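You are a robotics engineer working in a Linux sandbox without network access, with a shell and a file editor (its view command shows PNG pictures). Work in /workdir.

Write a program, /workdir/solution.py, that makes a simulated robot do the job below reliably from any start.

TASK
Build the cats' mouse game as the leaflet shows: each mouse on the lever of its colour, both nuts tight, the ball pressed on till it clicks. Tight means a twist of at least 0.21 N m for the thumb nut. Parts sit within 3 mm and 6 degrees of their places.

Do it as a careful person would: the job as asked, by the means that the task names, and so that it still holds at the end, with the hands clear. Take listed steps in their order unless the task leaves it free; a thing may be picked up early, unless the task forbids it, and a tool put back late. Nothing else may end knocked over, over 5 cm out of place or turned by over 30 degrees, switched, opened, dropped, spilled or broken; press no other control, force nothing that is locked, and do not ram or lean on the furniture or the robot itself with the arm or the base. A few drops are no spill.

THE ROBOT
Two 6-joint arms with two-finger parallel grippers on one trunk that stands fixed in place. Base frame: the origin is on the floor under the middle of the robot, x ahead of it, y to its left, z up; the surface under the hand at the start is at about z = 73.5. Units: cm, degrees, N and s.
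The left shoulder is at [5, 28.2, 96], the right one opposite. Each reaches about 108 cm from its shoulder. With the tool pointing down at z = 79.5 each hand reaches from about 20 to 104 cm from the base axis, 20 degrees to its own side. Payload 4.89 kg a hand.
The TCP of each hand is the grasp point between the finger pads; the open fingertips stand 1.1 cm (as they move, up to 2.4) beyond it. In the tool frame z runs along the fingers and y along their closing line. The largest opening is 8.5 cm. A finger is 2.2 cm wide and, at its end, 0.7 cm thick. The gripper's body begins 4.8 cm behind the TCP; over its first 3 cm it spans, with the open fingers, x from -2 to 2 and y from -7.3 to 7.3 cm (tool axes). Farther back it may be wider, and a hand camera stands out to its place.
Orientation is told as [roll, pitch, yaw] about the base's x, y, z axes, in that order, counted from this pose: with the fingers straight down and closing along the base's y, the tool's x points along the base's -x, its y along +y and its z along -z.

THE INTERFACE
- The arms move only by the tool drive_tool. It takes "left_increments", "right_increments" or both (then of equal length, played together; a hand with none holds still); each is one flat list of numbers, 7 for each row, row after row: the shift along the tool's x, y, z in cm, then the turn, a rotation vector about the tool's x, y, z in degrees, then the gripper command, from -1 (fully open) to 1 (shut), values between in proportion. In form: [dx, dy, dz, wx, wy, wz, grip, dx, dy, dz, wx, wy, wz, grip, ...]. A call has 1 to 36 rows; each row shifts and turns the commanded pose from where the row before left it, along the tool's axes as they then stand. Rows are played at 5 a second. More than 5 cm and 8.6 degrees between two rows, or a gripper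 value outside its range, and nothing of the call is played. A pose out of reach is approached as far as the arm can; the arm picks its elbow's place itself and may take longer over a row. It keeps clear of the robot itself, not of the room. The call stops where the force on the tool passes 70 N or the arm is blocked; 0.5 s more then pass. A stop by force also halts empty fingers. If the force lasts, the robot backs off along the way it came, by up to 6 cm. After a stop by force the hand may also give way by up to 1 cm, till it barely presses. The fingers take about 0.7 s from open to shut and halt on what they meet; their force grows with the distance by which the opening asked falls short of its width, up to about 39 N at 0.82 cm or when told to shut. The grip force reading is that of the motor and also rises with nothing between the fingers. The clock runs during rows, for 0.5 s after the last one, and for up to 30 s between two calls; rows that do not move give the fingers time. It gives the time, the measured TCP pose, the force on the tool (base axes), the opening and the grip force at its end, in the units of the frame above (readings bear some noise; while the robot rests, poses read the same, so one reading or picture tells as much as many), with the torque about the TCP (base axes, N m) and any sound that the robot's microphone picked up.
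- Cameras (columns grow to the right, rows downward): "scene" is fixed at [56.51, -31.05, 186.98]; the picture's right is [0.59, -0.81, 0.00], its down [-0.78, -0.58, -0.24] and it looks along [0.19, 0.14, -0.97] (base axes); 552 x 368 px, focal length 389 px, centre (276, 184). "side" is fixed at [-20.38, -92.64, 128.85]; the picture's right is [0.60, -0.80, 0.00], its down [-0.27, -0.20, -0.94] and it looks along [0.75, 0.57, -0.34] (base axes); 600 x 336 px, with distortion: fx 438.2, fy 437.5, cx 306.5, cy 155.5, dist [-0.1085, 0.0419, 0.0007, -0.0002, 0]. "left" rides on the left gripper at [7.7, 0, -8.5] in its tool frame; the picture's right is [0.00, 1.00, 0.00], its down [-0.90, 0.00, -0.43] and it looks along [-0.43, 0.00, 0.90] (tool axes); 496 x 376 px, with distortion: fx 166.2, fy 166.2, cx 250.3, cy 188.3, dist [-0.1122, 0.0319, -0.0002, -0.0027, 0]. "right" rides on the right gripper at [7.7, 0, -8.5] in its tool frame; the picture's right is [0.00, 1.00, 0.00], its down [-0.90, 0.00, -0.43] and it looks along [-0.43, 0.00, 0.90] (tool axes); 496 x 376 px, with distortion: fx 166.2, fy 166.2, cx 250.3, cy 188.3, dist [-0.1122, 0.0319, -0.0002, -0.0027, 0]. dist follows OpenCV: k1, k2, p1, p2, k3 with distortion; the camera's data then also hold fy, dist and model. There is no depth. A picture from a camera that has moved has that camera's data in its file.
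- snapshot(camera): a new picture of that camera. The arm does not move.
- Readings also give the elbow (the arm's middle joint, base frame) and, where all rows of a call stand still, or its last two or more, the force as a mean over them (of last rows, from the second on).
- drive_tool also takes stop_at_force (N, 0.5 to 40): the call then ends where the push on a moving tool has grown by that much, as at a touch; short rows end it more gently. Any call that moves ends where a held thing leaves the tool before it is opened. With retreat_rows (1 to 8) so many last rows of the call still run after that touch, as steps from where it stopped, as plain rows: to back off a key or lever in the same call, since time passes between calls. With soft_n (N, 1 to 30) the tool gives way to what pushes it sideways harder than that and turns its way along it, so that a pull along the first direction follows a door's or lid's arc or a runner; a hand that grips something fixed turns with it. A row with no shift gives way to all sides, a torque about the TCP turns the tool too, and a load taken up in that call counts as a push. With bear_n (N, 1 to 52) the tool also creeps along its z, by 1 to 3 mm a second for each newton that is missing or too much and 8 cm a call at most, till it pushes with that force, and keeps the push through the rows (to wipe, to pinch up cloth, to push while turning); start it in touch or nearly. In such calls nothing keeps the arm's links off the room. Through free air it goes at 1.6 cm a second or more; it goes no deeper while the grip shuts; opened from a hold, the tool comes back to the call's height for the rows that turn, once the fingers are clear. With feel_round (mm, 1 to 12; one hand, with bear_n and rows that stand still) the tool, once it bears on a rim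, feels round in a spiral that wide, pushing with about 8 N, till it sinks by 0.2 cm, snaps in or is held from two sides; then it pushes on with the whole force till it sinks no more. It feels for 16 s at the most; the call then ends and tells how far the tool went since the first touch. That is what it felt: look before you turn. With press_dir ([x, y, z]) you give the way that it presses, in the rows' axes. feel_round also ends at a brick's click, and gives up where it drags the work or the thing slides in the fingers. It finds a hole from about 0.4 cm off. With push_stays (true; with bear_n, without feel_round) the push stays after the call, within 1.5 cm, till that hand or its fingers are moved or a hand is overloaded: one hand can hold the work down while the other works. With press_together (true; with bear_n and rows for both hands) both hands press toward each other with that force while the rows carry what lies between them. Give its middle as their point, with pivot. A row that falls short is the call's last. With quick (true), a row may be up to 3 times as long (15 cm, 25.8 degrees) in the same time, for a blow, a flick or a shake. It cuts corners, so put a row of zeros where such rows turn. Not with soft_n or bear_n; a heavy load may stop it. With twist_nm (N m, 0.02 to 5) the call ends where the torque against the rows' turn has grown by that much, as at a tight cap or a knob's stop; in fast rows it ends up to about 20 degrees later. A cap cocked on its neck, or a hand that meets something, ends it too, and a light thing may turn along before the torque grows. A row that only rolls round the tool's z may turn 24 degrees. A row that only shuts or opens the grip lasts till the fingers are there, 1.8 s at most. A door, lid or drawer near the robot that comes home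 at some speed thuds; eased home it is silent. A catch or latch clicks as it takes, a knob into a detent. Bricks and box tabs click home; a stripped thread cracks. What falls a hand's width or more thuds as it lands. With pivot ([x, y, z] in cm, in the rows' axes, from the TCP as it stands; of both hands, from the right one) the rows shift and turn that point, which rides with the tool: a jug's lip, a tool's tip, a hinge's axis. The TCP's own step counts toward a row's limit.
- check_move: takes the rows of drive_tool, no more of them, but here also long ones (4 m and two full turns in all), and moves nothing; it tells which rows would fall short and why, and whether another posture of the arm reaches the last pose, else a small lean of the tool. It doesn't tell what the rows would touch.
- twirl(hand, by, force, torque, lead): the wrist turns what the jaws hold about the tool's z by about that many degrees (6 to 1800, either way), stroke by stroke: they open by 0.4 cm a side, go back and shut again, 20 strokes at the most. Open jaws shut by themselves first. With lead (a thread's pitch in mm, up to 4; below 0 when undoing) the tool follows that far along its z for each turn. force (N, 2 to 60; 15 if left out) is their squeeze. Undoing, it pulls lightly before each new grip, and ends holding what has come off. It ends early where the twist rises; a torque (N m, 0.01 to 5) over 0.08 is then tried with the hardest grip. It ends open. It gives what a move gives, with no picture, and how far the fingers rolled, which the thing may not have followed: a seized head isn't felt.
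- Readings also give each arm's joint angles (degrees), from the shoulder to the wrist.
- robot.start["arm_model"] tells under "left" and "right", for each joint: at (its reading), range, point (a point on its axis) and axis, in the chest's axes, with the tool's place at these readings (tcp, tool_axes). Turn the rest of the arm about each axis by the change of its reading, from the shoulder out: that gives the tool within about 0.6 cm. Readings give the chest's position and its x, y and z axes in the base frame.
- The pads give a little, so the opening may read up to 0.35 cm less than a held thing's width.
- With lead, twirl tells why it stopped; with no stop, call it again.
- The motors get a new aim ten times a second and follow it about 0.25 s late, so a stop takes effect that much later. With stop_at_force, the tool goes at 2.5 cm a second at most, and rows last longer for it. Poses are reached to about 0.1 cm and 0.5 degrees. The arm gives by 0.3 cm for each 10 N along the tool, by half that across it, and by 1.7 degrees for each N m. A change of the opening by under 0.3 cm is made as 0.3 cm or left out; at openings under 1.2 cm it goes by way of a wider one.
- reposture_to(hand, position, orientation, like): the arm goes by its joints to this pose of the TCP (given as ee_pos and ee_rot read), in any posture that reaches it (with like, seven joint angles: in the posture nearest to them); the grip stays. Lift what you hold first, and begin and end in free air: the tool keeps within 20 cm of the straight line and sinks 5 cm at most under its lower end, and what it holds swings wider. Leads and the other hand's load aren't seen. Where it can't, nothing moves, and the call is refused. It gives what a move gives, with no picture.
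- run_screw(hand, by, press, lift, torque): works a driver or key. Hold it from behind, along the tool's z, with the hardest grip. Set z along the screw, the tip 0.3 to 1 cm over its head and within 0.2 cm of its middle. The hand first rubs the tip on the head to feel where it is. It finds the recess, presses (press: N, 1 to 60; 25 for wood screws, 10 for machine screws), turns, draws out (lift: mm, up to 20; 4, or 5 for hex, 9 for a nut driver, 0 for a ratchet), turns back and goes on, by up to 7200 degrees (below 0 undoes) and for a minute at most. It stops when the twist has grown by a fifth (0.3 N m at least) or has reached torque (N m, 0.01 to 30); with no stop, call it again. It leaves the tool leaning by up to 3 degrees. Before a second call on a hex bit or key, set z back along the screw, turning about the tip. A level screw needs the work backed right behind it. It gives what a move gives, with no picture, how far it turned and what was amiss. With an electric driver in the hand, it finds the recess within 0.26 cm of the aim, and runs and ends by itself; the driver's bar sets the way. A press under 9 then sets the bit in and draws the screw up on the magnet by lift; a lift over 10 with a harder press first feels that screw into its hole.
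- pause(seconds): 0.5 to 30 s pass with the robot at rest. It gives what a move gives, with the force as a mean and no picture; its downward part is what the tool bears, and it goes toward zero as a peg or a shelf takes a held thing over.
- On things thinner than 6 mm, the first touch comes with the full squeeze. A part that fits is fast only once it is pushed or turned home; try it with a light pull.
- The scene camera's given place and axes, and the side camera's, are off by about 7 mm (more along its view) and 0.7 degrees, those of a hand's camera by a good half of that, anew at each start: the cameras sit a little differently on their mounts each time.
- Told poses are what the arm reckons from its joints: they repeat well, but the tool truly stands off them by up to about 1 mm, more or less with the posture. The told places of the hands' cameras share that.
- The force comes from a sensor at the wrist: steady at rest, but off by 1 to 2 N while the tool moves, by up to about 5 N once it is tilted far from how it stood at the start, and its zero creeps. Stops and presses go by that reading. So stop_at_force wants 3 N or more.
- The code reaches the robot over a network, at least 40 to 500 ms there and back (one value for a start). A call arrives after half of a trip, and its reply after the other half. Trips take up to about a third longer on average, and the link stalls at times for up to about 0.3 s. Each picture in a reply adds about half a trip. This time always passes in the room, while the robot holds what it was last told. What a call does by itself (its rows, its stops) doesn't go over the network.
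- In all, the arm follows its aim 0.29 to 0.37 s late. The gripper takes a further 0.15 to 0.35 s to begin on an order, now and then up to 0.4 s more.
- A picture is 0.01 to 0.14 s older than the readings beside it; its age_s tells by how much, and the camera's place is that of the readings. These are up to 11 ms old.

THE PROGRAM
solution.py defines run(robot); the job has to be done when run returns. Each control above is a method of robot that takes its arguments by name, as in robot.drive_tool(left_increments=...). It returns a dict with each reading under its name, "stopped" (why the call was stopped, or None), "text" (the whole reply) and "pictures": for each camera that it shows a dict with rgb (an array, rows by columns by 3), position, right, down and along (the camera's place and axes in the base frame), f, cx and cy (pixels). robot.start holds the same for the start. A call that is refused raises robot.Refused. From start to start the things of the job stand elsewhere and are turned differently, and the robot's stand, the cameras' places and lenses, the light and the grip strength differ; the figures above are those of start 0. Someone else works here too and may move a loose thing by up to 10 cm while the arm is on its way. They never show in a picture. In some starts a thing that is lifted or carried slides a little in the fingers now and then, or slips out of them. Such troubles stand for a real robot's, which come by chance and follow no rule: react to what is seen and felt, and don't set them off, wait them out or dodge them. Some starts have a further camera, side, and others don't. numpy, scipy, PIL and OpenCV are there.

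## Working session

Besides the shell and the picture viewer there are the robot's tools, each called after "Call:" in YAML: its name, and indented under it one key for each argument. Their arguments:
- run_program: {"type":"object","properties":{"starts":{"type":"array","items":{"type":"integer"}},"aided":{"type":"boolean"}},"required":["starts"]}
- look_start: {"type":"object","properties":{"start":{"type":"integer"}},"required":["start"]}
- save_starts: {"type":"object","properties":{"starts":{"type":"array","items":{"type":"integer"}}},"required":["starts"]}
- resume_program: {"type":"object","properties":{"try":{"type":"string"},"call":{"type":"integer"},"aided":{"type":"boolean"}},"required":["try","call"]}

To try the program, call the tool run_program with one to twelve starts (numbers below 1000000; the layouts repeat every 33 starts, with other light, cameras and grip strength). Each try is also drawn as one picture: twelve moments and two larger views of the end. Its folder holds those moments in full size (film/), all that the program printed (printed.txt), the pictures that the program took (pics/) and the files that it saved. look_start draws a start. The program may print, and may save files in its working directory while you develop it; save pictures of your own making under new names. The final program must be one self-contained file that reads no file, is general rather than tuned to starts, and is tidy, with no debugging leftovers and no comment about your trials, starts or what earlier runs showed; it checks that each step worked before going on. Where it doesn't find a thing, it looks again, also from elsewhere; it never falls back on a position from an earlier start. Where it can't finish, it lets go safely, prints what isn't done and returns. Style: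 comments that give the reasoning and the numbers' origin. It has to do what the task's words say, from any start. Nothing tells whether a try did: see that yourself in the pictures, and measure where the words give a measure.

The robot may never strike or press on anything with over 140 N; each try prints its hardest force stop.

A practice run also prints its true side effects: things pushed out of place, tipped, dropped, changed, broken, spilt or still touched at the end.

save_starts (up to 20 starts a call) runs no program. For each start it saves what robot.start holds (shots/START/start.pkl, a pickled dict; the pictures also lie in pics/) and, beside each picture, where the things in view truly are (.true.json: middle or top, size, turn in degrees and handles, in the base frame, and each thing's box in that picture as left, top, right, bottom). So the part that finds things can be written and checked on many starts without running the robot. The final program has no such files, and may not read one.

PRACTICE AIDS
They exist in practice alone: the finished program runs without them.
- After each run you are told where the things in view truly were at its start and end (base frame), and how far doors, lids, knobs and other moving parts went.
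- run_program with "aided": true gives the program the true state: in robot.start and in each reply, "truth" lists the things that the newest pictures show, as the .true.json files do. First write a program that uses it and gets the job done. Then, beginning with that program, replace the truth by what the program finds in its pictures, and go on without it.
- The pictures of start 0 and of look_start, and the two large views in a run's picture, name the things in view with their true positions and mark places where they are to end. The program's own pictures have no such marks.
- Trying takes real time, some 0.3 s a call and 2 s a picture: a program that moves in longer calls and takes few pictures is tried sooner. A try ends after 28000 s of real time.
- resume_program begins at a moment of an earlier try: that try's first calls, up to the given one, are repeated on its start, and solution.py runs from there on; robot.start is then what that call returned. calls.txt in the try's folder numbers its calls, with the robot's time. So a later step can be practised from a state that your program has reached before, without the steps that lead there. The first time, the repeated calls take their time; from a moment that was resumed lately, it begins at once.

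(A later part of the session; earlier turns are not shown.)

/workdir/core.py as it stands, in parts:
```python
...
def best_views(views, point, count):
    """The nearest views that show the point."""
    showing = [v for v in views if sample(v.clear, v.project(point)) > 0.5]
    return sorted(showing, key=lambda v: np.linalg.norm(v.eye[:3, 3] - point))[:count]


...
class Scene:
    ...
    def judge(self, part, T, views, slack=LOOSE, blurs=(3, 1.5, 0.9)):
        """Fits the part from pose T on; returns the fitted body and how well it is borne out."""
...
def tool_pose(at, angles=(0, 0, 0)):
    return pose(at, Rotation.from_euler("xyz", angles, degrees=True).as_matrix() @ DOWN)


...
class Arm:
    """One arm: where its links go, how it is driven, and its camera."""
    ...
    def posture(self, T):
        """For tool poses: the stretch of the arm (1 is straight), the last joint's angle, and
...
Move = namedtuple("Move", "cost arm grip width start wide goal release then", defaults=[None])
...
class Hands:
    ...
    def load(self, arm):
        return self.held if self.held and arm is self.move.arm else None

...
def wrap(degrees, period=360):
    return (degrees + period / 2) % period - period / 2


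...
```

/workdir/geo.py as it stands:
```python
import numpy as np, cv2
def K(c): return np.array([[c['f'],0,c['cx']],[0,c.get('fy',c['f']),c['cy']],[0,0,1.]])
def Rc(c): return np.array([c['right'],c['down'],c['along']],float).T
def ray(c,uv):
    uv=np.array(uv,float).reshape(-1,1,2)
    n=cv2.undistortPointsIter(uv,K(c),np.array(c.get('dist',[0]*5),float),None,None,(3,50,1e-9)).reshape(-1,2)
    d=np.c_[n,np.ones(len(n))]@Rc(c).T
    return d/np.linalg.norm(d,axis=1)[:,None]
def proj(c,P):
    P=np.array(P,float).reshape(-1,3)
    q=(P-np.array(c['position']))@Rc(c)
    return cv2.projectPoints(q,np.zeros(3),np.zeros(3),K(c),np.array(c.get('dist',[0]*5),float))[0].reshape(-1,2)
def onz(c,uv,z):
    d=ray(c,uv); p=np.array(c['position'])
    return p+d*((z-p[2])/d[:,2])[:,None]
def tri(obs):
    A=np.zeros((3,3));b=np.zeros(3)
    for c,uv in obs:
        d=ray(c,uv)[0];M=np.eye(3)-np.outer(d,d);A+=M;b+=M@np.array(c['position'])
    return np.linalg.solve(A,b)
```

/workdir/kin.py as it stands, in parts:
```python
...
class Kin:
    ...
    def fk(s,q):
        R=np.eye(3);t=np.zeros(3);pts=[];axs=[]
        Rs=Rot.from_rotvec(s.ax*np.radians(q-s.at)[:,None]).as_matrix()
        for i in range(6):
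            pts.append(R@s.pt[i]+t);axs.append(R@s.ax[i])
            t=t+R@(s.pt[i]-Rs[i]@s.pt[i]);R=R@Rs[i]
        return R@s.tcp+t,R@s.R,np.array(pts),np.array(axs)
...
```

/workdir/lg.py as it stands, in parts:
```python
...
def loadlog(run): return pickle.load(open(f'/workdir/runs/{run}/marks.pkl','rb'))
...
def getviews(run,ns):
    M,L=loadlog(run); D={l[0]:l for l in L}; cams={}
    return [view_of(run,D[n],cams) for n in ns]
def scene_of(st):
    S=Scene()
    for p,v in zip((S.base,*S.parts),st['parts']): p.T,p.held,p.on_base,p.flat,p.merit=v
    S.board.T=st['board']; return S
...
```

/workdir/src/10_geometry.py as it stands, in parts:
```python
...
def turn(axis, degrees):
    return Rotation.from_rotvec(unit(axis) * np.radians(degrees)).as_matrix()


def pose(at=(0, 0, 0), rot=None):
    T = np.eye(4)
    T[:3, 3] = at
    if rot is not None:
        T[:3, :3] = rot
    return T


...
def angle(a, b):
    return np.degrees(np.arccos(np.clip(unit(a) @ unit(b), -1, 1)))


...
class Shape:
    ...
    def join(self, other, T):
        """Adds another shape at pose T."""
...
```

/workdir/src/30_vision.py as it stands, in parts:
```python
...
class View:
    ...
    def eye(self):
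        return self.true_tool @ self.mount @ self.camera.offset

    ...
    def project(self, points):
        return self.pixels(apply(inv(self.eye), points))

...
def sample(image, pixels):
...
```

```bash
cd /workdir && awk '/step \(.lever., .yellow/{exit} {print}' runs/051_start104/log.txt | cut -c1-170 | tail -n +91 | grep -v "touch\|press\|slid" | head -70; grep -A12 "step ('mouse', 'yellow" runs/051_start104/log.txt | cut -c1-150 | head -30; for s in 101 108; do grep -B3 -A1 "twist" runs/051_start$s/log.txt | cut -c1-150; done
```

```text
[308] SETBACK the fingers have no room at the red lever 
[312] base [ 81.68 -18.05  74.46] [-0.03  0.09  0.01] [0.81]
[312] ===== step ('lever', 'red') t=879
[316] holds red lever [ 99.5  -11.03  75.28] [17.83  7.01  0.86] merit 0.81 lean 176 flat True
[316] nudge red lever ('right', array([ 98.1 , -10.45,  79.15]), array([-17.8 , -36.43,   5.9 ]), array([-4.41,  0.88,  0.  ]))
[326] holds red lever [ 99.56 -11.04  75.3 ] [17.88  7.    0.87] merit 0.84 lean 176 flat True
[326] nudge red lever ('right', array([ 98.16, -10.46,  79.16]), array([-17.8 , -36.43,   5.9 ]), array([-4.41,  0.88,  0.  ]))
[336] holds red lever [ 99.61 -10.98  75.27] [17.94  7.06  0.85] merit 0.78 lean 176 flat True
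[336] nudge red lever ('right', array([ 98.21, -10.4 ,  79.14]), array([-17.8 , -36.43,   5.9 ]), array([-4.41,  0.88,  0.  ]))
[346] holds red lever [100.11 -10.96  75.26] [18.44  7.08  0.84] merit 0.84 lean 176 flat True
[346] nudge red lever ('right', array([ 98.71, -10.38,  79.13]), array([-17.8 , -36.43,   5.9 ]), array([-4.99, -3.33,  0.  ]))
[360] holds red lever [100.6  -11.27  75.27] [18.93  6.77  0.85] merit 0.81 lean 176 flat True
[360] SETBACK the fingers have no room at the red lever 
[364] base [ 81.68 -18.05  74.44] [ 0.11 -0.08  0.12] [0.8]
[364] ===== step ('lever', 'red') t=1038
[368] holds red lever [100.61 -11.3   75.27] [18.94  6.71  0.79] merit 0.81 lean 176 flat True
[368] nudge red lever ('right', array([ 99.21, -10.72,  79.13]), array([-17.8 , -36.43,   5.9 ]), array([-2.94, -0.59,  0.  ]))
[378] holds red lever [101.   -11.28  75.25] [19.34  6.73  0.76] merit 0.81 lean 176 flat True
[378] nudge red lever ('right', array([ 99.6 , -10.7 ,  79.11]), array([-17.8 , -36.43,   5.9 ]), array([-3.74, -2.5 ,  0.  ]))
[388] holds red lever [101.29 -11.16  74.93] [19.63  6.85  0.45] merit 0.84 lean 178 flat False
[388] nudge red lever ('right', array([ 99.89, -10.58,  78.81]), array([-17.8 , -36.43,   5.9 ]), array([-3.74,  2.5 ,  0.  ]))
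[398] holds red lever [101.53 -10.34  74.82] [19.86  7.66  0.34] merit 0.83 lean 178 flat False
[398] nudge red lever ('right', array([100.12,  -9.76,  78.71]), array([-17.8 , -36.43,   5.9 ]), array([-4.41,  0.88,  0.  ]))
[408] holds red lever [100.98  -9.97  75.32] [19.32  8.04  0.83] merit 0.75 lean 142 flat False
[408] plan red lever [100.98  -9.97  75.32] merit 0.75 lean 142 flat False None
[411] take red lever right angles [ 35.71 -13.57 -85.69] shift [ 0.18  0.01 -0.12] 3.5deg merit 0.85
[414]    width 2.0 2.0 off [-0.07 -0.04  0.02] [-0.09 -0.02  0.09] F [-0.3 -1.3  0.9] None
[416]    hand over right [72.84 13.74 88.26] [ -0.   65.2 -89.8] [72.83 17.97 83.62] [ 0.  64.8 90.2]
[417] !!!! stopped stopped in row 20 (left hand): the arm was blocked (forearm on something outside); the commanded pose is now the measured one
[417] !!!! the left forearm leant on something, up to 27 N stopped in row 20 (left hand): the arm was blocked (forearm on something outside); the commanded pose is now th
[417] SETBACK the left arm did not get where it should 
[418] !!!! the left forearm leant on something, up to 8 N None
[420]    set down [-0.1  -0.07  0.02] True
[426] base [ 81.69 -18.05  74.45] [-0.05  0.06  0.03] [0.8]
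[426] ===== step ('lever', 'red') t=1227
[436] holds red lever [101.61  -9.77  74.81] [19.92  8.27  0.39] merit 0.84 lean 179 flat False
[436] nudge red lever ('right', array([100.21,  -9.19,  78.72]), array([-17.8 , -36.43,   5.9 ]), array([-4.41,  0.88,  0.  ]))
[446] holds red lever [101.67  -9.22  75.05] [19.98  8.83  0.62] merit 0.80 lean 177 flat False
[446] nudge red lever ('right', array([100.27,  -8.64,  78.91]), array([-17.8 , -36.43,   5.9 ]), array([-4.41,  0.88,  0.  ]))
[456] holds red lever [102.14  -8.42  74.73] [20.45  9.62  0.31] merit 0.82 lean 175 flat False
[456] nudge red lever ('right', array([100.74,  -7.84,  78.6 ]), array([-17.8 , -36.43,   5.9 ]), array([-4.99, -3.33,  0.  ]))
[466] holds red lever [101.34  -9.02  75.04] [19.65  9.03  0.61] merit 0.68 lean 173 flat False
[466] nudge red lever ('right', array([99.94, -8.44, 79.07]), array([-17.8 , -36.43,   5.9 ]), array([-4.41,  0.88,  0.  ]))
[476] holds red lever [101.54  -8.92  75.35] [19.85  9.12  0.92] merit 0.69 lean 144 flat False
[476] plan red lever [101.54  -8.92  75.35] merit 0.69 lean 144 flat False None
[479] take red lever right angles [-38.33  25.67  88.84] shift [-0.02  0.02  0.09] 2.2deg merit 0.87
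[482]    width 2.0 2.0 off [-0.03  0.08 -0.07] [ 0.15 -0.05 -0.01] F [ 0.  -1.9  0.8] None
[484]    hand over right [72.15 14.19 88.14] [  0.2 -65.   64.7] [73.81 17.7  93.99] [ 0.2  65.   65.06]
[489]    width 2.0 2.0 off [0.03 0.03 0.08] [ 0.16  0.2  -0.03] F [0.  4.2 2.1] None
[494]    set down [-0.04 -0.02  0.63] True
[500] holds red lever [84.12 13.9  75.74] [ 2.44 31.95  1.32] merit 0.79 lean 0 flat True
[500] plan red lever [84.12 13.9  75.74] merit 0.79 lean 0 flat True 2.0
[503] take red lever left angles [ 0.16 -0.13 -0.01] shift [0.02 0.01 0.04] 0.2deg merit 0.93
[506]    width 2.0 2.0 off [-0.01  0.02  0.07] [0.14 0.46 0.31] F [-0.3  0.8  0.1] None
[508]    line up [-0.04 -0.11 -1.62] [-0.04  0.18  0.02] held [ 0.03  0.08 -0.08] [-0.    0.28  0.07] base 0.11 [-0.06  0.07  0.21] sup [0.73 0.71]
[510]    line up [ 0.05 -0.03 -0.  ] [-0.01  0.24 -0.03] held [ 0.03  0.08 -0.09] [0.07 0.32 0.04] base 0.13 [-0.09  0.13  0.19] sup [0.72 0.7 ]
[512]    lower 4 [ 0.02 -0.08  0.24] F [-0.6  0.   1. ] M [ 0.   -0.07 -0.02] True
[515]    seated [ 0.02 -0.09  0.08] [-0.76 -0.38  0.01] off 0.17 sup 0.78 0.76 base [ 81.71 -18.04  74.53] [0.06 0.09 0.17]
[621] ===== step ('mouse', 'yellow') t=1699
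[655] base [ 81.65 -18.07  74.42] [-0.04 -0.06  0.09] [0.76]
[689] base [ 81.66 -18.07  74.42] [-0.06 -0.08  0.11] [0.77]
[694] SETBACK the yellow mouse was not found 
[699] base [ 81.69 -18.01  74.45] [ 0.05 -0.23 -0.08] [0.78]
[699] ===== step ('mouse', 'yellow') t=1861
[729] base [ 81.64 -18.09  74.42] [-0.06 -0.    0.11] [0.77]
[763] base [ 81.64 -18.09  74.41] [-0.16 -0.02  0.05] [0.77]
[797] base [ 81.64 -18.08  74.43] [-0.13 -0.04  0.06] [0.75]
[802] SETBACK the yellow mouse was not found 
[807] base [ 81.75 -18.03  74.44] [-0.06 -0.25 -0.12] [0.8]
[807] ===== step ('mouse', 'yellow') t=2071
[837] base [ 81.64 -18.05  74.42] [-0.18 -0.06  0.07] [0.76]
[842] holds yellow mouse [87.05 33.18 75.76] [ 5.47 51.22  1.5 ] merit 0.60 lean 0 flat True
[842] plan yellow mouse [87.05 33.18 75.76] merit 0.60 lean 0 flat True 1.7
[845] take yellow mouse left angles [ -0.16 -20.06 -32.94] shift [0.01 0.   0.02] 1.0deg merit 0.91
[848]    width 2.67 2.7 off [-0.1  -0.09 -0.01] [-0.06 -0.16 -0.05] F [-0.5  0.3  1.2] None
[850]    line up [-0.04 -0.14 -1.3 ] [ 0.1  -0.32 -0.14] held [-0.03  0.08 -0.02] [ 0.32  0.11 -0.12] base 0.08 [ 0.01 -0.17  0.02] sup [0.68 0.75 0.7
[852]    line up [-0.02  0.01 -0.04] [ 0.12 -0.33 -0.16] held [-0.03  0.08 -0.03] [ 0.39  0.11 -0.14] base 0.1 [ 0.04 -0.13  0.02] sup [0.68 0.76 0.76
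[854]    lower 4 [0.02 0.07 0.09] F [-0.4  0.3  2.4] M [ 0.01 -0.02 -0.01] True
[861]    facing yellow -0.3 0.77 [1, -1, 0]
[862]    seated [-0.06 -0.01  0.02] [ 0.2  -0.04 -0.03] off 0.07 sup 0.77 0.74 base [ 81.58 -18.04  74.59] [-0.05  0.03  0.01]
[862] ===== step ('mouse', 'green') t=2173
[867] holds green mouse [ 78.17 -48.26  76.65] [ -3.42 -30.23   2.03] merit 0.89 lean 0 flat True
[265]    facing red -4.1 0.69 [-5, -3, -3]
[268] take red mouse right angles [-1.04 -9.72 71.91] shift [-0.06  0.02  0.  ] 1.0deg merit 0.94
[271]    width 2.62 2.7 off [-0.03 -0.07  0.04] [-0.14 -0.12  0.1 ] F [0.1 0.  0.4] None
[271]    twist -3.0
[279]    facing red -8.3 0.73 [-7, -8, -9]
[282] take red mouse right angles [-1.13 -9.31 67.74] shift [-0.05  0.04  0.01] 1.0deg merit 0.87
[285]    width 2.62 2.7 off [-0.02 -0.03  0.04] [-0.25 -0.21  0.16] F [ 1.1 -0.4  0.8] None
[285]    twist -15.5
[293]    facing red 0.2 0.7 [1, -1, -1]
--
[501]    nut [ 4.37 15.81  9.99] 0.88 [-0.08  0.07  0.45]
[503]    twirl [-0.16  0.08  0.08] [   0.     0.7 -159.6] ['fingers rolled: 1060.0', 'strokes: 7']
[506]    nut [ 4.41 15.82  9.59] 0.81 [0.   0.02 0.36]
[508]    twirl [-0.13  0.1  -0.2 ] [  0.4   0.1 -16.6] ['fingers rolled: 954.0', 'strokes: 8', 'stopped: the twist at the wrist rose to the torque ask
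[512]    seated [-0.03 -0.01  0.03] [ 0.12 -0.25 -0.07] off 0.05 sup 0.88 0.75 base [77.04 -2.78 74.43] [ 0.09 -0.39  0.12]
--
[538]    nut [ 4.39 -6.77  9.94] 0.85 [-0.14  0.05  0.27]
[540]    twirl [-0.03  0.04  0.17] [   0.4    0.2 -139.9] ['fingers rolled: 1040.0', 'strokes: 7']
[543]    nut [ 4.38 -6.76  9.59] 0.88 [-0.11 -0.05  0.21]
[545]    twirl [-0.16  0.04 -0.15] [  0.3   1.1 -31.8] ['fingers rolled: 965.0', 'strokes: 8', 'stopped: the twist at the wrist rose to the torque ask
[549]    seated [-0.08  0.04  0.07] [ 0.5   0.29 -0.01] off 0.12 sup 0.81 0.77 base [77.09 -2.86 74.35] [ 0.01 -0.58 -0.04]
[356]    facing yellow -4.2 0.77 [-2, -6, -6]
[359] take yellow mouse left angles [  0.47  -0.05 -64.  ] shift [0.03 0.04 0.  ] 0.1deg merit 0.80
[362]    width 2.66 2.7 off [-0.01  0.04 -0.01] [-0.17 -0.15  0.1 ] F [0.5 0.1 0.3] None
[362]    twist -4.1
[370]    facing yellow 4.1 0.75 [4, 4, 2]
[373] take yellow mouse left angles [ -0.13  -1.23 -70.76] shift [0.   0.05 0.  ] 0.3deg merit 0.79
[376]    width 2.66 2.7 off [-0.05 -0.02  0.03] [-0.27  0.07  0.05] F [ 0.  -0.1  0.3] None
[376]    twist 8.2
[384]    facing yellow -5.9 0.76 [-8, -5, -3]
[387] take yellow mouse left angles [  0.63  -0.11 -65.73] shift [0.02 0.01 0.01] 0.1deg merit 0.78
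[390]    width 2.66 2.7 off [-0.03  0.   -0.01] [-0.13  0.09 -0.07] F [ 0.6  0.8 -0.1] None
[390]    twist -7.7
[398]    facing yellow 4.1 0.71 [7, 3, 2]
--
[590]    nut [ 4.4  15.85  9.97] 0.9 [-0.    0.06  0.36]
[592]    twirl [-0.    0.07  0.11] [  -0.1    0.5 -160.2] ['fingers rolled: 1060.0', 'strokes: 7']
[595]    nut [ 4.41 15.86  9.57] 0.9 [ 0.07 -0.01  0.18]
[597]    twirl [ 0.06  0.04 -0.23] [  0.3   1.1 -16. ] ['fingers rolled: 953.0', 'strokes: 8', 'stopped: the twist at the wrist rose to the torque ask
[601]    seated [-0.03  0.08  0.06] [ 0.55  0.59 -0.05] off 0.12 sup 0.88 0.78 base [77.19 -3.06 74.43] [-0.11 -0.13  0.11]
--
[627]    nut [ 4.42 -6.73  9.93] 0.85 [-0.06  0.06  0.27]
[629]    twirl [-0.1   0.07  0.25] [  -0.3   -0.1 -139.6] ['fingers rolled: 1040.0', 'strokes: 7']
[632]    nut [ 4.41 -6.72  9.59] 0.87 [ 0.03 -0.01  0.17]
[634]    twirl [-0.04  0.06 -0.14] [ -0.4   1.6 -36.5] ['fingers rolled: 984.0', 'strokes: 8', 'stopped: the twist at the wrist rose to the torque ask
[638]    seated [ 0.    0.09 -0.03] [0.01 0.15 0.06] off 0.10 sup 0.86 0.75 base [77.15 -3.11 74.4 ] [0.02 0.2  0.1 ]
```

```bash
cd /workdir && cat lg.py | head -60; cat kin.py | head -40
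```

```text
import pickle,sys
from core import *
np.set_printoptions(precision=2,suppress=True,linewidth=220)
def loadlog(run): return pickle.load(open(f'/workdir/runs/{run}/marks.pkl','rb'))
def view_of(run,entry,cams=None):
    n,_,k,e=entry; p=dict(e['picture']); p['rgb']=cv2.imread(f'/workdir/runs/{run}/views/{n}.png')[:,:,::-1].copy()
    a=e['state']['arms'][0 if k['camera']=='left' else 1]
    if cams is not None and k['camera'] in cams: c=cams[k['camera']]
    else:
        c=Camera(); c.error=a[2].copy(); c.woods=[a[3]]*9 if a[3] is not None else []
        if cams is not None: cams[k['camera']]=c
    pl=e['state'].get('places',[None,None])[0 if k['camera']=='left' else 1]
    c.places=[pl if pl is not None else (7.532,0.017,-8.17) if run.endswith('start14') and k['camera']=='right' else (7.68,0.01,-8.425)]
    v=View(p,c,e['opening']); v.n=n; v.hand=k['camera']; v.state=e['state']; v.truth=e.get('truth'); return v
def getviews(run,ns):
    M,L=loadlog(run); D={l[0]:l for l in L}; cams={}
    return [view_of(run,D[n],cams) for n in ns]
def scene_of(st):
    S=Scene()
    for p,v in zip((S.base,*S.parts),st['parts']): p.T,p.held,p.on_base,p.flat,p.merit=v
    S.board.T=st['board']; return S
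if __name__=='__main__':
    M,L=loadlog(sys.argv[1]); a,b=int(sys.argv[2]),int(sys.argv[3])
    for n,name,k,e in L:
        if a<=n<=b:
            if name=='snapshot': print(n,'snap',k['camera']); continue
            h=k.get('hand') or ('left' if 'left_increments' in k else 'right'); rows=np.reshape(k.get(h+'_increments',[0]*7),(-1,7))
            print(n,name[:5],h[0],len(rows),rows[:,:6].sum(0),{x:y for x,y in k.items() if 'incr' not in x},f"t{e['time']:.1f}",np.array(e[h+'_ee_pos']),np.array(e[h+'_ee_rot']),'w',e[h+'_width'],'F',np.array(e[h+'_ft_force']),(e['stopped'] or '')[:int(sys.argv[4]) if len(sys.argv)>4 else 0],e.get('sound',''))
import numpy as np
from scipy.spatial.transform import Rotation as Rot
class Kin:
    def __init__(s,start,h):
        m=start['arm_model'][h]
        s.idx=[0,1,3,4,5,6]
        s.at=np.array(m['at'])[s.idx]; s.range=np.array(m['range'])[s.idx]
        C=np.array(start['chest axes']).T; c=np.array(start['chest position'])
        s.pt=np.array(m['point'])[s.idx]@C.T+c; s.ax=np.array(m['axis'])[s.idx]@C.T
        s.ax/=np.linalg.norm(s.ax,axis=1)[:,None]
        s.tcp=C@np.array(m['tcp'])+c; s.R=C@np.array(m['tool_axes']).T
    def fk(s,q):
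        R=np.eye(3);t=np.zeros(3);pts=[];axs=[]
        Rs=Rot.from_rotvec(s.ax*np.radians(q-s.at)[:,None]).as_matrix()
        for i in range(6):
            pts.append(R@s.pt[i]+t);axs.append(R@s.ax[i])
            t=t+R@(s.pt[i]-Rs[i]@s.pt[i]);R=R@Rs[i]
        return R@s.tcp+t,R@s.R,np.array(pts),np.array(axs)
    def ik(s,p,R,q):
        q=np.array(q,float)
        for it in range(40):
            P,Q,pts,axs=s.fk(q)
            e=np.r_[p-P,20*Rot.from_matrix(R@Q.T).as_rotvec()]
            if np.linalg.norm(e)<0.01: return q
            J=np.r_[np.cross(axs,P-pts).T,20*axs.T]
            dq=np.degrees(np.linalg.solve(J.T@J+0.3*np.eye(6),J.T@e))
            q=q+dq*min(1,25/np.abs(dq).max())
            q=np.clip(q,s.range[:,0],s.range[:,1])
        return None
```

```bash
cd /workdir && python3 lg.py 051_start104 246 249 100; python3 lg.py 051_start104 415 418 100; cat > tmp/v1.py <<'EOF'
import sys; sys.path.insert(0,'/workdir')
from lg import *
import kin
run='051_start104'; M,L=loadlog(run); D={l[0]:l for l in L}
start=pickle.load(open('/workdir/shots/0/start.pkl','rb'))
class R: pass
r=R(); r.start=start
arm=Arm(r,'left'); K=kin.Kin(start,'left')
for n in 248,417:
    e=D[n][3]; T=tool_pose(e['left_ee_pos'],e['left_ee_rot'])
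    print(n,e['left_joint angles'],e['left_elbow']); print(arm.posture(T)[:2]); print(np.array(arm.posture(T)[2]))
    print(K.fk(np.array(e['left_joint angles'])[K.idx])[2])
    st=[l for l in L if l[0]<=n and l[1]=='snapshot'][-1][3]['state']; print('board',st['board'][:3,3])
EOF
python3 tmp/v1.py
```

```text
246 drive r 18 [-15.22   2.29   1.18  38.96 -46.54 -96.6 ] {} t667.6 [74.91 21.28 85.21] [-45.    0.  155.1] w 1.19 F [-1.1 -1.2 -2.4]  
247 snap right
248 drive l 28 [   4.89  -21.08    6.65  -45.52   57.71 -139.86] {} t676.2 [73.4  30.64 91.77] [ 45.3  -0.2 154.4] w 4.41 F [0.6 3.  1.1] stopped in row 28 (left hand): the arm was blocked (forearm on something outside); the commanded pos 
249 drive l 27 [ -7.96  21.    -7.56  45.52 -57.75 138.9 ] {} t682.5 [ 48.01  45.99 106.03] [-0.2 -0.2 -0.1] w 4.41 F [-0.8  0.5  0.1]  
415 drive r 27 [ 14.11 -16.6   -7.07  33.95  72.39  27.04] {} t1193.5 [72.84 13.74 88.26] [  0.   65.2 -89.8] w 2.0 F [-1.1  1.2 -4.5]  
416 snap right
417 drive l 20 [-10.06 -29.94  16.97  45.82  64.74 -72.2 ] {} t1199.1 [72.85 26.26 88.01] [ 0.  64.8 90.4] w 4.41 F [-1.8  3.8  1.8] stopped in row 20 (left hand): the arm was blocked (forearm on something outside); the commanded pos 
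418 drive l 19 [  8.42  30.04 -18.81 -45.92 -64.74  72.36] {} t1203.9 [ 47.96  46.1  105.91] [-0.1  0.1 -0.1] w 4.41 F [ 0.   0.7 -0.2]  
248 [-13.4, 42.1, 0.0, 67.8, 77.3, 56.6, 131.0] [33.9, 47.9, 127.5]
(np.float64(0.8305677312841884), np.float64(131.0799886637463))
[[ 80.89  46.13 108.79]
 [ 72.69  44.18 114.17]
 [ 71.15  50.65 114.17]
 [ 69.61  57.12 114.17]
 [ 62.11  55.33 112.03]
 [ 54.61  53.55 109.89]
 [ 47.11  51.77 107.74]]
[[  6.01  41.99  95.99]
 [  9.2   28.56  95.99]
 [ 33.89  47.89 127.52]
 [ 69.75  56.42 114.18]
 [ 72.69  44.07 114.18]
 [ 77.78  39.62 101.77]]
board [ 83.96 -18.12  74.4 ]
417 [-16.8, 39.6, 0.0, 90.5, 99.0, 29.8, 55.2] [32.2, 49.2, 128.7]
(np.float64(0.7043204930396766), np.float64(55.452164271040495))
[[ 72.7   48.16  98.31]
 [ 64.48  45.68 103.45]
 [ 62.56  52.05 103.45]
 [ 60.65  58.42 103.45]
 [ 53.05  56.14 102.41]
 [ 45.45  53.85 101.37]
 [ 37.86  51.57 100.34]]
[[  6.01  41.99  95.99]
 [  9.99  28.78  95.99]
 [ 32.15  49.13 128.74]
 [ 60.86  57.79 103.49]
 [ 64.53  45.63 103.49]
 [ 72.76  39.06  94.07]]
board [ 83.96 -18.12  74.4 ]
```

View /workdir/runs/051_start104/film.png

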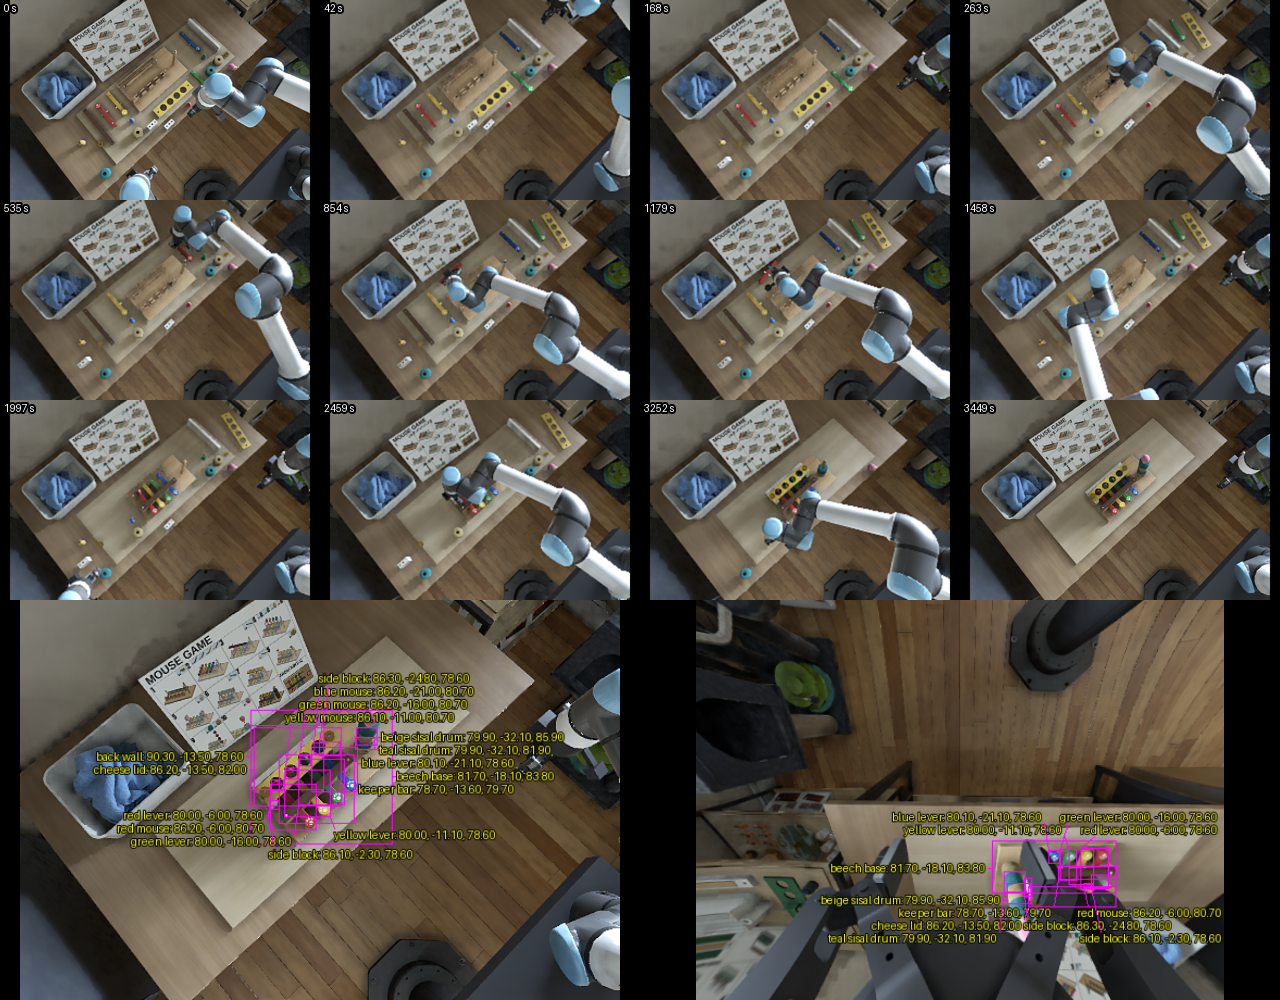

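```bash
cd /workdir && cat > tmp/v2.py <<'EOF'
import sys,glob,re; sys.path.insert(0,'/workdir')
from lg import *
rows=[]
for d in sorted(glob.glob('/workdir/runs/0[345]*')):
    run=d.split('/')[-1]
    try: M,L=loadlog(run)
    except Exception: continue
    if len(L)<500: continue
    for n,m in M.items():
        if m['name']=='hover' and m['step'][0]=='mouse':
            g=Move(*m['move']).grip; rel=np.degrees(np.arctan2(g[1,1],g[0,1]))%180; tilt=angle(g[:3,2],-Z); depth=g[2,3]
            col=m['step'][1]; nxt=min([k for k in M if k>n],default=None)
            if nxt is None: continue
            # truth at the first snapshots after the release
            tr=None; seenopen=False
            for l in L:
                if n<l[0]<nxt and l[1]=='snapshot' and l[3].get('truth') and not any(p[1] for p in l[3]['state']['parts']):
                    t={x['name']:x for x in l[3]['truth']} if isinstance(l[3]['truth'],list) else l[3]['truth']
                    if f'{col} mouse' in t and 'beech base' in t:
                        k=[k for k in t['beech base'] if 'turn' in k][0]
                        tr=wrap(t[f'{col} mouse'][k]-t['beech base'][k]); break
            if tr is not None and abs(tr)<30: rows.append((round(rel)%180,tr,round(tilt),m['arm'][0]))
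import collections
G=collections.defaultdict(list)
for r in rows: G[r[0]].append(r[1:])
for k in sorted(G): 
    v=np.array([x[0] for x in G[k]]); print(k,len(v),round(v.mean(),1),round(v.std(),1),' '.join(f'{a:.0f}{c}' for a,b,c in G[k]))
EOF
timeout 500 python3 tmp/v2.py
```

```text
Traceback (most recent call last):
  File "/workdir/tmp/v2.py", line 20, in <module>
    k=[k for k in t['beech base'] if 'turn' in k][0]
      ~~~~~~~~~~~~~~~~~~~~~~~~~~~~~~~~~~~~~~~~~~~^^^
IndexError: list index out of range
```

```bash
cd /workdir && cat tmp/u8.py | head -20; python3 - <<'EOF'
from lg import *
M,L=loadlog('051_start101')
print([l for l in L if l[1]=='snapshot'][100][3]['truth'][0])
EOF
```

```text
import sys,glob,os; sys.path.insert(0,'/workdir')
from lg import *
for r in sorted(sum((glob.glob(f'runs/{p}_start*') for p in sys.argv[1:]),[])):
    M,L=loadlog(os.path.basename(r)); last={}
    for l in L:
        if l[1]=='snapshot' and l[3].get('truth'):
            tr=l[3]['truth']
            tr=tr if isinstance(tr,list) else tr.get('things',[])
            for t in tr: last[t['name']]=t
    b=last['beech base']; out=[]
    for c in LANES:
        m=last[c+' mouse']; out.append(f"{wrap(m['yaw']-b['yaw']):4.0f}/{m['tilt']}")
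    print(r,b['yaw'],*out)
print(last['red mouse'])
{'name': 'beech base', 'centre': [76.9, -3.0, 83.7], 'size': [36.0, 20.0, 18.8], 'yaw': -90.0, 'tilt': 1, 'foot_top_z': [74.1, 93.2]}
```

```bash
cd /workdir && sed -i "s/k=\[k for k in t\['beech base'\] if 'turn' in k\]\[0\]/k='yaw'/" tmp/v2.py && timeout 550 python3 tmp/v2.py
```

```text
0 20 -0.4 1.4 -2r -1r -1r -1r -1r -1r -1r -1r -1r -1r -1r 1r 2r -2l 3r 2r 1r -1r -1r -1r
15 9 2.8 7.6 -1r 24l -1r 0r 0r -2l 2l 0l 3l
30 5 -0.2 1.2 0r -1l 1r 1r -2r
45 1 1.0 0.0 1r
105 1 0.0 0.0 0l
135 1 -3.0 0.0 -3r
150 8 0.8 1.1 3l -1r 0r 1l 0r 1r 1r 1r
165 18 1.3 3.4 -1r -1r -1r 14l 1r 2r -1l 2r 1l 2r 0r 1l 0r 0r 0r 1r 4r -1l
```

```bash
cd /workdir && cat > tmp/v3.py <<'EOF'
import sys,glob,re; sys.path.insert(0,'/workdir')
from lg import *
import ortho
run='051_start104'; M,L=loadlog(run)
print([(n,None if m['parts'][17][0] is None else m['parts'][17][0][:3,3].round(1),round(m['parts'][17][4],2)) for n,m in M.items() if m['name']!='hover' and n<850])
print(Scene().parts[16].name,Scene().parts[17].name)
print([(n,None if m['parts'][18][0] is None else m['parts'][18][0][:3,3].round(1),round(m['parts'][18][4],2)) for n,m in M.items() if m['name']!='hover' and n<850])
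ns=[l[0] for l in L if l[1]=='snapshot' and 621<l[0]<=694]; print(ns)
V=getviews(run,ns); S=scene_of(V[0].state)
print([(p.name,p.T[:3,3].round(1),round(p.merit,2)) for p in S.parts if p.T is not None and p.T[1,3]>20])
ym=[p for p in S.parts if p.name=='yellow mouse'][0]
T=pose((87.0,33.2,73.5),turn(Z,-46+90))
for v in best_views(V,T[:3,3],8):
    b,m=S.judge(ym,T,[v]); print(v.n,v.eye[:3,3],round(m,2),round(b.support,2),round(b.fill,2),round(b.seen),sample(v.colours,v.project(T[:3,3]+2*Z)))
ims=[]
for v in best_views(V,T[:3,3],6):
    x,y=v.project(T[:3,3]+2*Z).astype(int); im=np.pad(v.rgb,((50,50),(50,50),(0,0)))[y:y+100,x:x+100]; ims.append(cv2.resize(im,None,fx=2,fy=2,interpolation=cv2.INTER_CUBIC))
cv2.imwrite('tmp/ym.png',np.hstack(ims)[:,:,::-1])
EOF
python3 tmp/v3.py
```

```text
[(43, array([ 63.8, -22.5,  73.4]), np.float64(0.66)), (141, array([ 63.8, -22.5,  73.4]), np.float64(0.66)), (222, array([ 63.8, -22.5,  73.4]), np.float64(0.66)), (258, array([ 63.8, -22.5,  73.4]), np.float64(0.66)), (312, array([ 63.8, -22.5,  73.4]), np.float64(0.66)), (364, array([ 63.8, -22.5,  73.4]), np.float64(0.66)), (426, array([ 63.8, -22.5,  73.4]), np.float64(0.66)), (515, array([ 63.8, -22.5,  73.4]), np.float64(0.66)), (534, array([ 63.8, -22.5,  73.4]), np.float64(0.66)), (554, array([ 63.8, -22.5,  73.4]), np.float64(0.66)), (573, array([ 63.8, -22.5,  73.4]), np.float64(0.66)), (593, array([ 63.8, -22.5,  73.4]), np.float64(0.66)), (621, array([86.2, -5.9, 78.6]), np.float64(0.68)), (699, array([86.2, -5.9, 78.6]), np.float64(0.68)), (807, array([86.3, -5.9, 78.5]), np.float64(0.68))]
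red mouse yellow mouse
[(43, array([87. , 33.1, 73.5]), np.float64(0.71)), (141, array([87. , 33.1, 73.5]), np.float64(0.71)), (222, array([87. , 33.1, 73.5]), np.float64(0.71)), (258, array([87. , 33.1, 73.5]), np.float64(0.71)), (312, array([87. , 33.1, 73.5]), np.float64(0.71)), (364, array([87. , 33.1, 73.5]), np.float64(0.71)), (426, array([87. , 33.1, 73.5]), np.float64(0.71)), (515, array([87. , 33.1, 73.5]), np.float64(0.71)), (534, array([87. , 33.1, 73.5]), np.float64(0.71)), (554, array([87. , 33.1, 73.5]), np.float64(0.71)), (573, array([87. , 33.1, 73.5]), np.float64(0.71)), (593, array([87. , 33.1, 73.5]), np.float64(0.71)), (621, array([87. , 33.1, 73.5]), np.float64(0.71)), (699, None, np.float64(0.42)), (807, None, np.float64(0.37))]
[624, 626, 628, 630, 632, 634, 636, 638, 640, 643, 645, 647, 649, 651, 653, 655, 658, 660, 662, 664, 666, 668, 670, 672, 674, 677, 679, 681, 683, 685, 687, 689, 692, 694]
[('teal drum', array([66.7, 33.7, 75.5]), np.float64(0.95)), ('white block', array([77.9, 37.8, 76.3]), np.float64(0.95)), ('brass nut', array([79.8, 26.5, 75.4]), np.float64(0.91)), ('yellow mouse', array([87. , 33.1, 73.5]), np.float64(0.71))]
626 [93.33 43.45 94.24] 0.19 0.87 0.11 95 [ 0.12  0.72 -0.62]
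694 [93.23 43.52 94.25] 0.21 0.86 0.14 93 [ 0.1   0.72 -0.65]
624 [74.8  33.48 94.2 ] 0.63 0.77 0.44 105 [0.03 0.5  0.15]
658 [74.83 33.42 94.3 ] 0.62 0.75 0.42 99 [0.03 0.5  0.14]
660 [93.39 43.5  94.35] 0.21 0.87 0.14 96 [ 0.12  0.73 -0.64]
692 [74.71 33.43 94.25] 0.7 0.76 0.46 106 [0.03 0.51 0.14]
672 [ 72.25  27.06 107.65] 0.71 0.71 0.51 57 [0.02 0.48 0.24]
674 [ 72.27  39.4  107.65] 0.63 0.83 0.38 60 [ 0.1   0.71 -0.29]
```

View /workdir/tmp/ym.png

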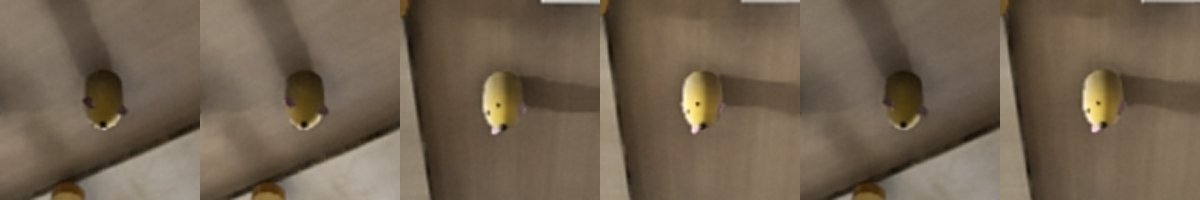

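```bash
cd /workdir && grep -B9 -A8 "could not be set down" runs/051_start108/log.txt | cut -c1-170; echo; awk '/step \(.lever., .green/{p=1} /step \(.lever., .blue/{exit} p{print}' runs/051_start106/log.txt | cut -c1-150 | grep -v "base \[" | head -70
```

```text
[186]    seated [ 0.01 -0.01  0.02] [ 0.05 -0.62  0.32] off 0.12 sup 0.77 0.70 base [77.15 -3.05 74.49] [-0.16  0.07  0.19]
[186] ===== step ('lever', 'blue') t=460
[190] holds blue lever [ 95.13 -36.65  75.68] [ 17.86 -33.66   1.12] merit 0.72 lean 0 flat True
[194] holds white wall [ 88.   -42.55  77.11] [ 10.72 -39.54   2.52] merit 0.93 lean 0 flat True
[197] take white wall right angles [-0.49 -0.23 -0.13] shift [-0.02 -0.01 -0.01] 0.4deg merit 0.98
[200]    width 1.58 1.6 off [-0.   -0.01 -0.  ] [-0.01  0.37 -0.17] F [-0.6  0.1  0.5] None
[202]    set down [0.06 0.01 1.69] True
[204]    set down [ 0.08  0.02 -0.01] True
[236] base [77.15 -3.13 74.44] [0.01 0.27 0.3 ] [0.73]
[236] SETBACK the white wall could not be set down 
[240] base [77.21 -3.12 74.44] [-0.02 -0.17  0.21] [0.73]
[240] ===== step ('lever', 'blue') t=579
[250] holds blue lever [ 92.62 -27.17  75.68] [ 15.32 -24.11   1.19] merit 0.81 lean 0 flat True
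[250] plan blue lever [ 92.62 -27.17  75.68] merit 0.81 lean 0 flat True 0.4
[253] take blue lever right angles [ 0.31  0.08 -6.41] shift [-0.01  0.06  0.01] 0.3deg merit 0.94
[256]    width 2.02 2.0 off [-0.03 -0.01  0.02] [-0.11  0.08  0.11] F [-0.7 -0.4  0. ] None
[258]    line up [-0.08 -0.06 -1.47] [-0.02 -0.05  0.18] held [ 0.04  0.07 -0.03] [0.12 0.15 0.09] base 0.09 [-0.18 -0.05  0.16] sup [0.67 0.71]
[260]    line up [0.03 0.   0.03] [ 0.11  0.04 -0.27] held [ 0.04  0.08 -0.04] [0.21 0.15 0.08] base 0.09 [-0.16  0.01  0.18] sup [0.65 0.71]

[143] ===== step ('lever', 'green') t=342
[148] holds green lever [ 90.92 -42.43  75.72] [  9.23 -24.39   1.2 ] merit 0.87 lean 0 flat True
[148] plan green lever [ 90.92 -42.43  75.72] merit 0.87 lean 0 flat True 0.0
[151] take green lever right angles [ 0.16 -0.01 -0.16] shift [0.01 0.05 0.03] 0.1deg merit 0.94
[154]    width 1.99 2.0 off [-0.01 -0.03 -0.08] [0.24 0.18 0.16] F [-1.   0.   1.1] None
[156] SETBACK the green lever is not in the fingers 
[160] ===== step ('lever', 'green') t=389
[162] fell in? green lever 0.4939351164282274
[174] holds green lever [ 79.9  -15.8   78.57] [-1.73  2.34  4.05] merit 0.51 lean 154 flat False
[180] take green lever left angles [ 34.89 -41.42 -21.47] shift [ 0.24 -0.01 -0.05] 1.6deg merit 0.53
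[183]    width 1.73 2.0 off [ 0.04 -0.05  0.05] [-0.17 -0.09  0.1 ] F [ 1.8  0.2 -0.9] None
[186]    hand over left [74.25 18.61 95.39] [-0.5 65.4 64.6] [71.91 13.55 91.27] [ -0.49 -64.6   65.49]
[191]    width 1.2 2.0 off [-0.03  0.12  0.04] [-0.12 -0.1  -0.38] F [ 2.5  0.6 -0.1] None
[193] SETBACK the green lever was not gripped as planned 
[196]    set down [-0.04  0.04 -0.18] True
[203] ===== step ('lever', 'green') t=547
[205] fell in? green lever 0.36514652562727073
[217] holds green lever [ 79.91 -16.35  78.27] [-1.71  1.79  3.75] merit 0.65 lean 88 flat False
[223] take green lever left angles [ -3.82 -16.72   6.37] shift [-0.06  0.04  0.06] 2.1deg merit 0.76
[226]    width 1.2 1.05 off [ 0.02 -0.05  0.08] [ 0.02 -0.2   0.33] F [ 0.6 -2.5  1.1] None
[229]    hand over left [70.54 25.85 85.82] [-45.    0.2   0.1] [74.96 22.18 84.89] [ 43.97  10.74 -10.64]
[234]    width 1.99 2.0 off [-0.05  0.11 -0.08] [-0.13 -0.13  0.34] F [-0.8 -1.2  0. ] None
[240]    set down [0.03 0.01 1.53] True
[242]    set down [0.02 0.02 1.53] True
[274] SETBACK the green lever could not be set down 
[278] ===== step ('lever', 'green') t=741
[288] holds green lever [ 65.96 -74.43  75.94] [-15.42 -56.42   1.26] merit 0.68 lean 4 flat False
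[288] plan green lever [ 65.96 -74.43  75.94] merit 0.68 lean 4 flat False None
[291] take green lever right angles [  0.51  -4.02 -90.17] shift [ 0.03  0.   -0.03] 0.7deg merit 0.69
[294]    width 1.99 2.0 off [-0.01  0.04 -0.04] [-0.32 -0.02 -0.13] F [-0.5 -0.4  0.6] None
[294]    draw in [10.16  4.21  0.89] 1.02 3.15
[297]    set down [-0.04 -0.02  1.79] True
[299]    set down [0.01 0.06 0.56] True
[331] SETBACK the green lever could not be set down 
[335] ===== step ('lever', 'green') t=870
[345] holds green lever [ 65.99 -74.52  74.35] [-15.39 -56.51  -0.3 ] merit 0.80 lean 176 flat True
[345] plan green lever [ 65.99 -74.52  74.35] merit 0.80 lean 176 flat True None
[348] take green lever right angles [  0.06  46.01 -89.79] shift [-0.01 -0.02 -0.01] 0.0deg merit 0.86
[351]    width 1.99 2.0 off [-0.04 -0.08 -0.08] [-0.35  0.21 -0.01] F [0.  1.9 0.7] None
[351]    draw in [10.16  4.21  1.78] 1.07 3.14
[354]    hand over right [71.79 13.4  95.9 ] [  0.2 -65.5  64.9] [74.09 18.36 91.85] [ 0.19 64.5  65.26]
[359]    width 1.99 2.0 off [ 0.02 -0.    0.03] [0.08 0.2  0.06] F [ 4.4 -1.7 -0.4] None
[364]    set down [-0.08  0.03  0.12] True
[370] holds green lever [86.05 41.65 74.86] [ 4.27 59.73  0.53] merit 0.83 lean 0 flat True
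[370] plan green lever [86.05 41.65 74.86] merit 0.83 lean 0 flat True None
[373] take green lever left angles [-0.05 -0.09 -0.08] shift [ 0.01 -0.02  0.04] 0.1deg merit 0.91
[376]    width 1.99 2.0 off [ 0.03 -0.06  0.04] [ 0.15  0.01 -0.12] F [ 1.1 -1.   0.6] None
[376]    draw in [ 3.83 -9.24  1.99] 0.85 1.9
[379]    set down [-0.    0.05  0.13] True
[385] holds green lever [85.9   7.65 75.73] [ 4.23 25.72  1.33] merit 0.83 lean 0 flat True
[385] plan green lever [85.9   7.65 75.73] merit 0.83 lean 0 flat True 3.1
[388] take green lever left angles [  -0.27  -15.01 -165.15] shift [-0.01 -0.    0.04] 0.2deg merit 0.94
[391]    width 1.99 2.0 off [-0.04 -0.03  0.01] [-0.34 -0.01  0.34] F [ 0.4 -0.3  2. ] None
[393]    line up [ 0.02 -0.   -1.36] [-0.21 -0.08  0.28] held [-0.01 -0.01 -0.08] [-0.1   0.22  0.1 ] base 0.19 [0.06 0.25 0.01] sup [0.74 0.77]
[395]    line up [-0.07  0.08 -0.01] [-0.27  0.15 -0.21] held [-0.01 -0.01 -0.09] [-0.17  0.18  0.12] base 0.2 [0.07 0.38 0.01] sup [0.74 0.77]
[397]    lower 4 [-0.02 -0.01  0.05] F [-0.8 -0.2  2.3] M [0.06 0.05 0.02] True
```

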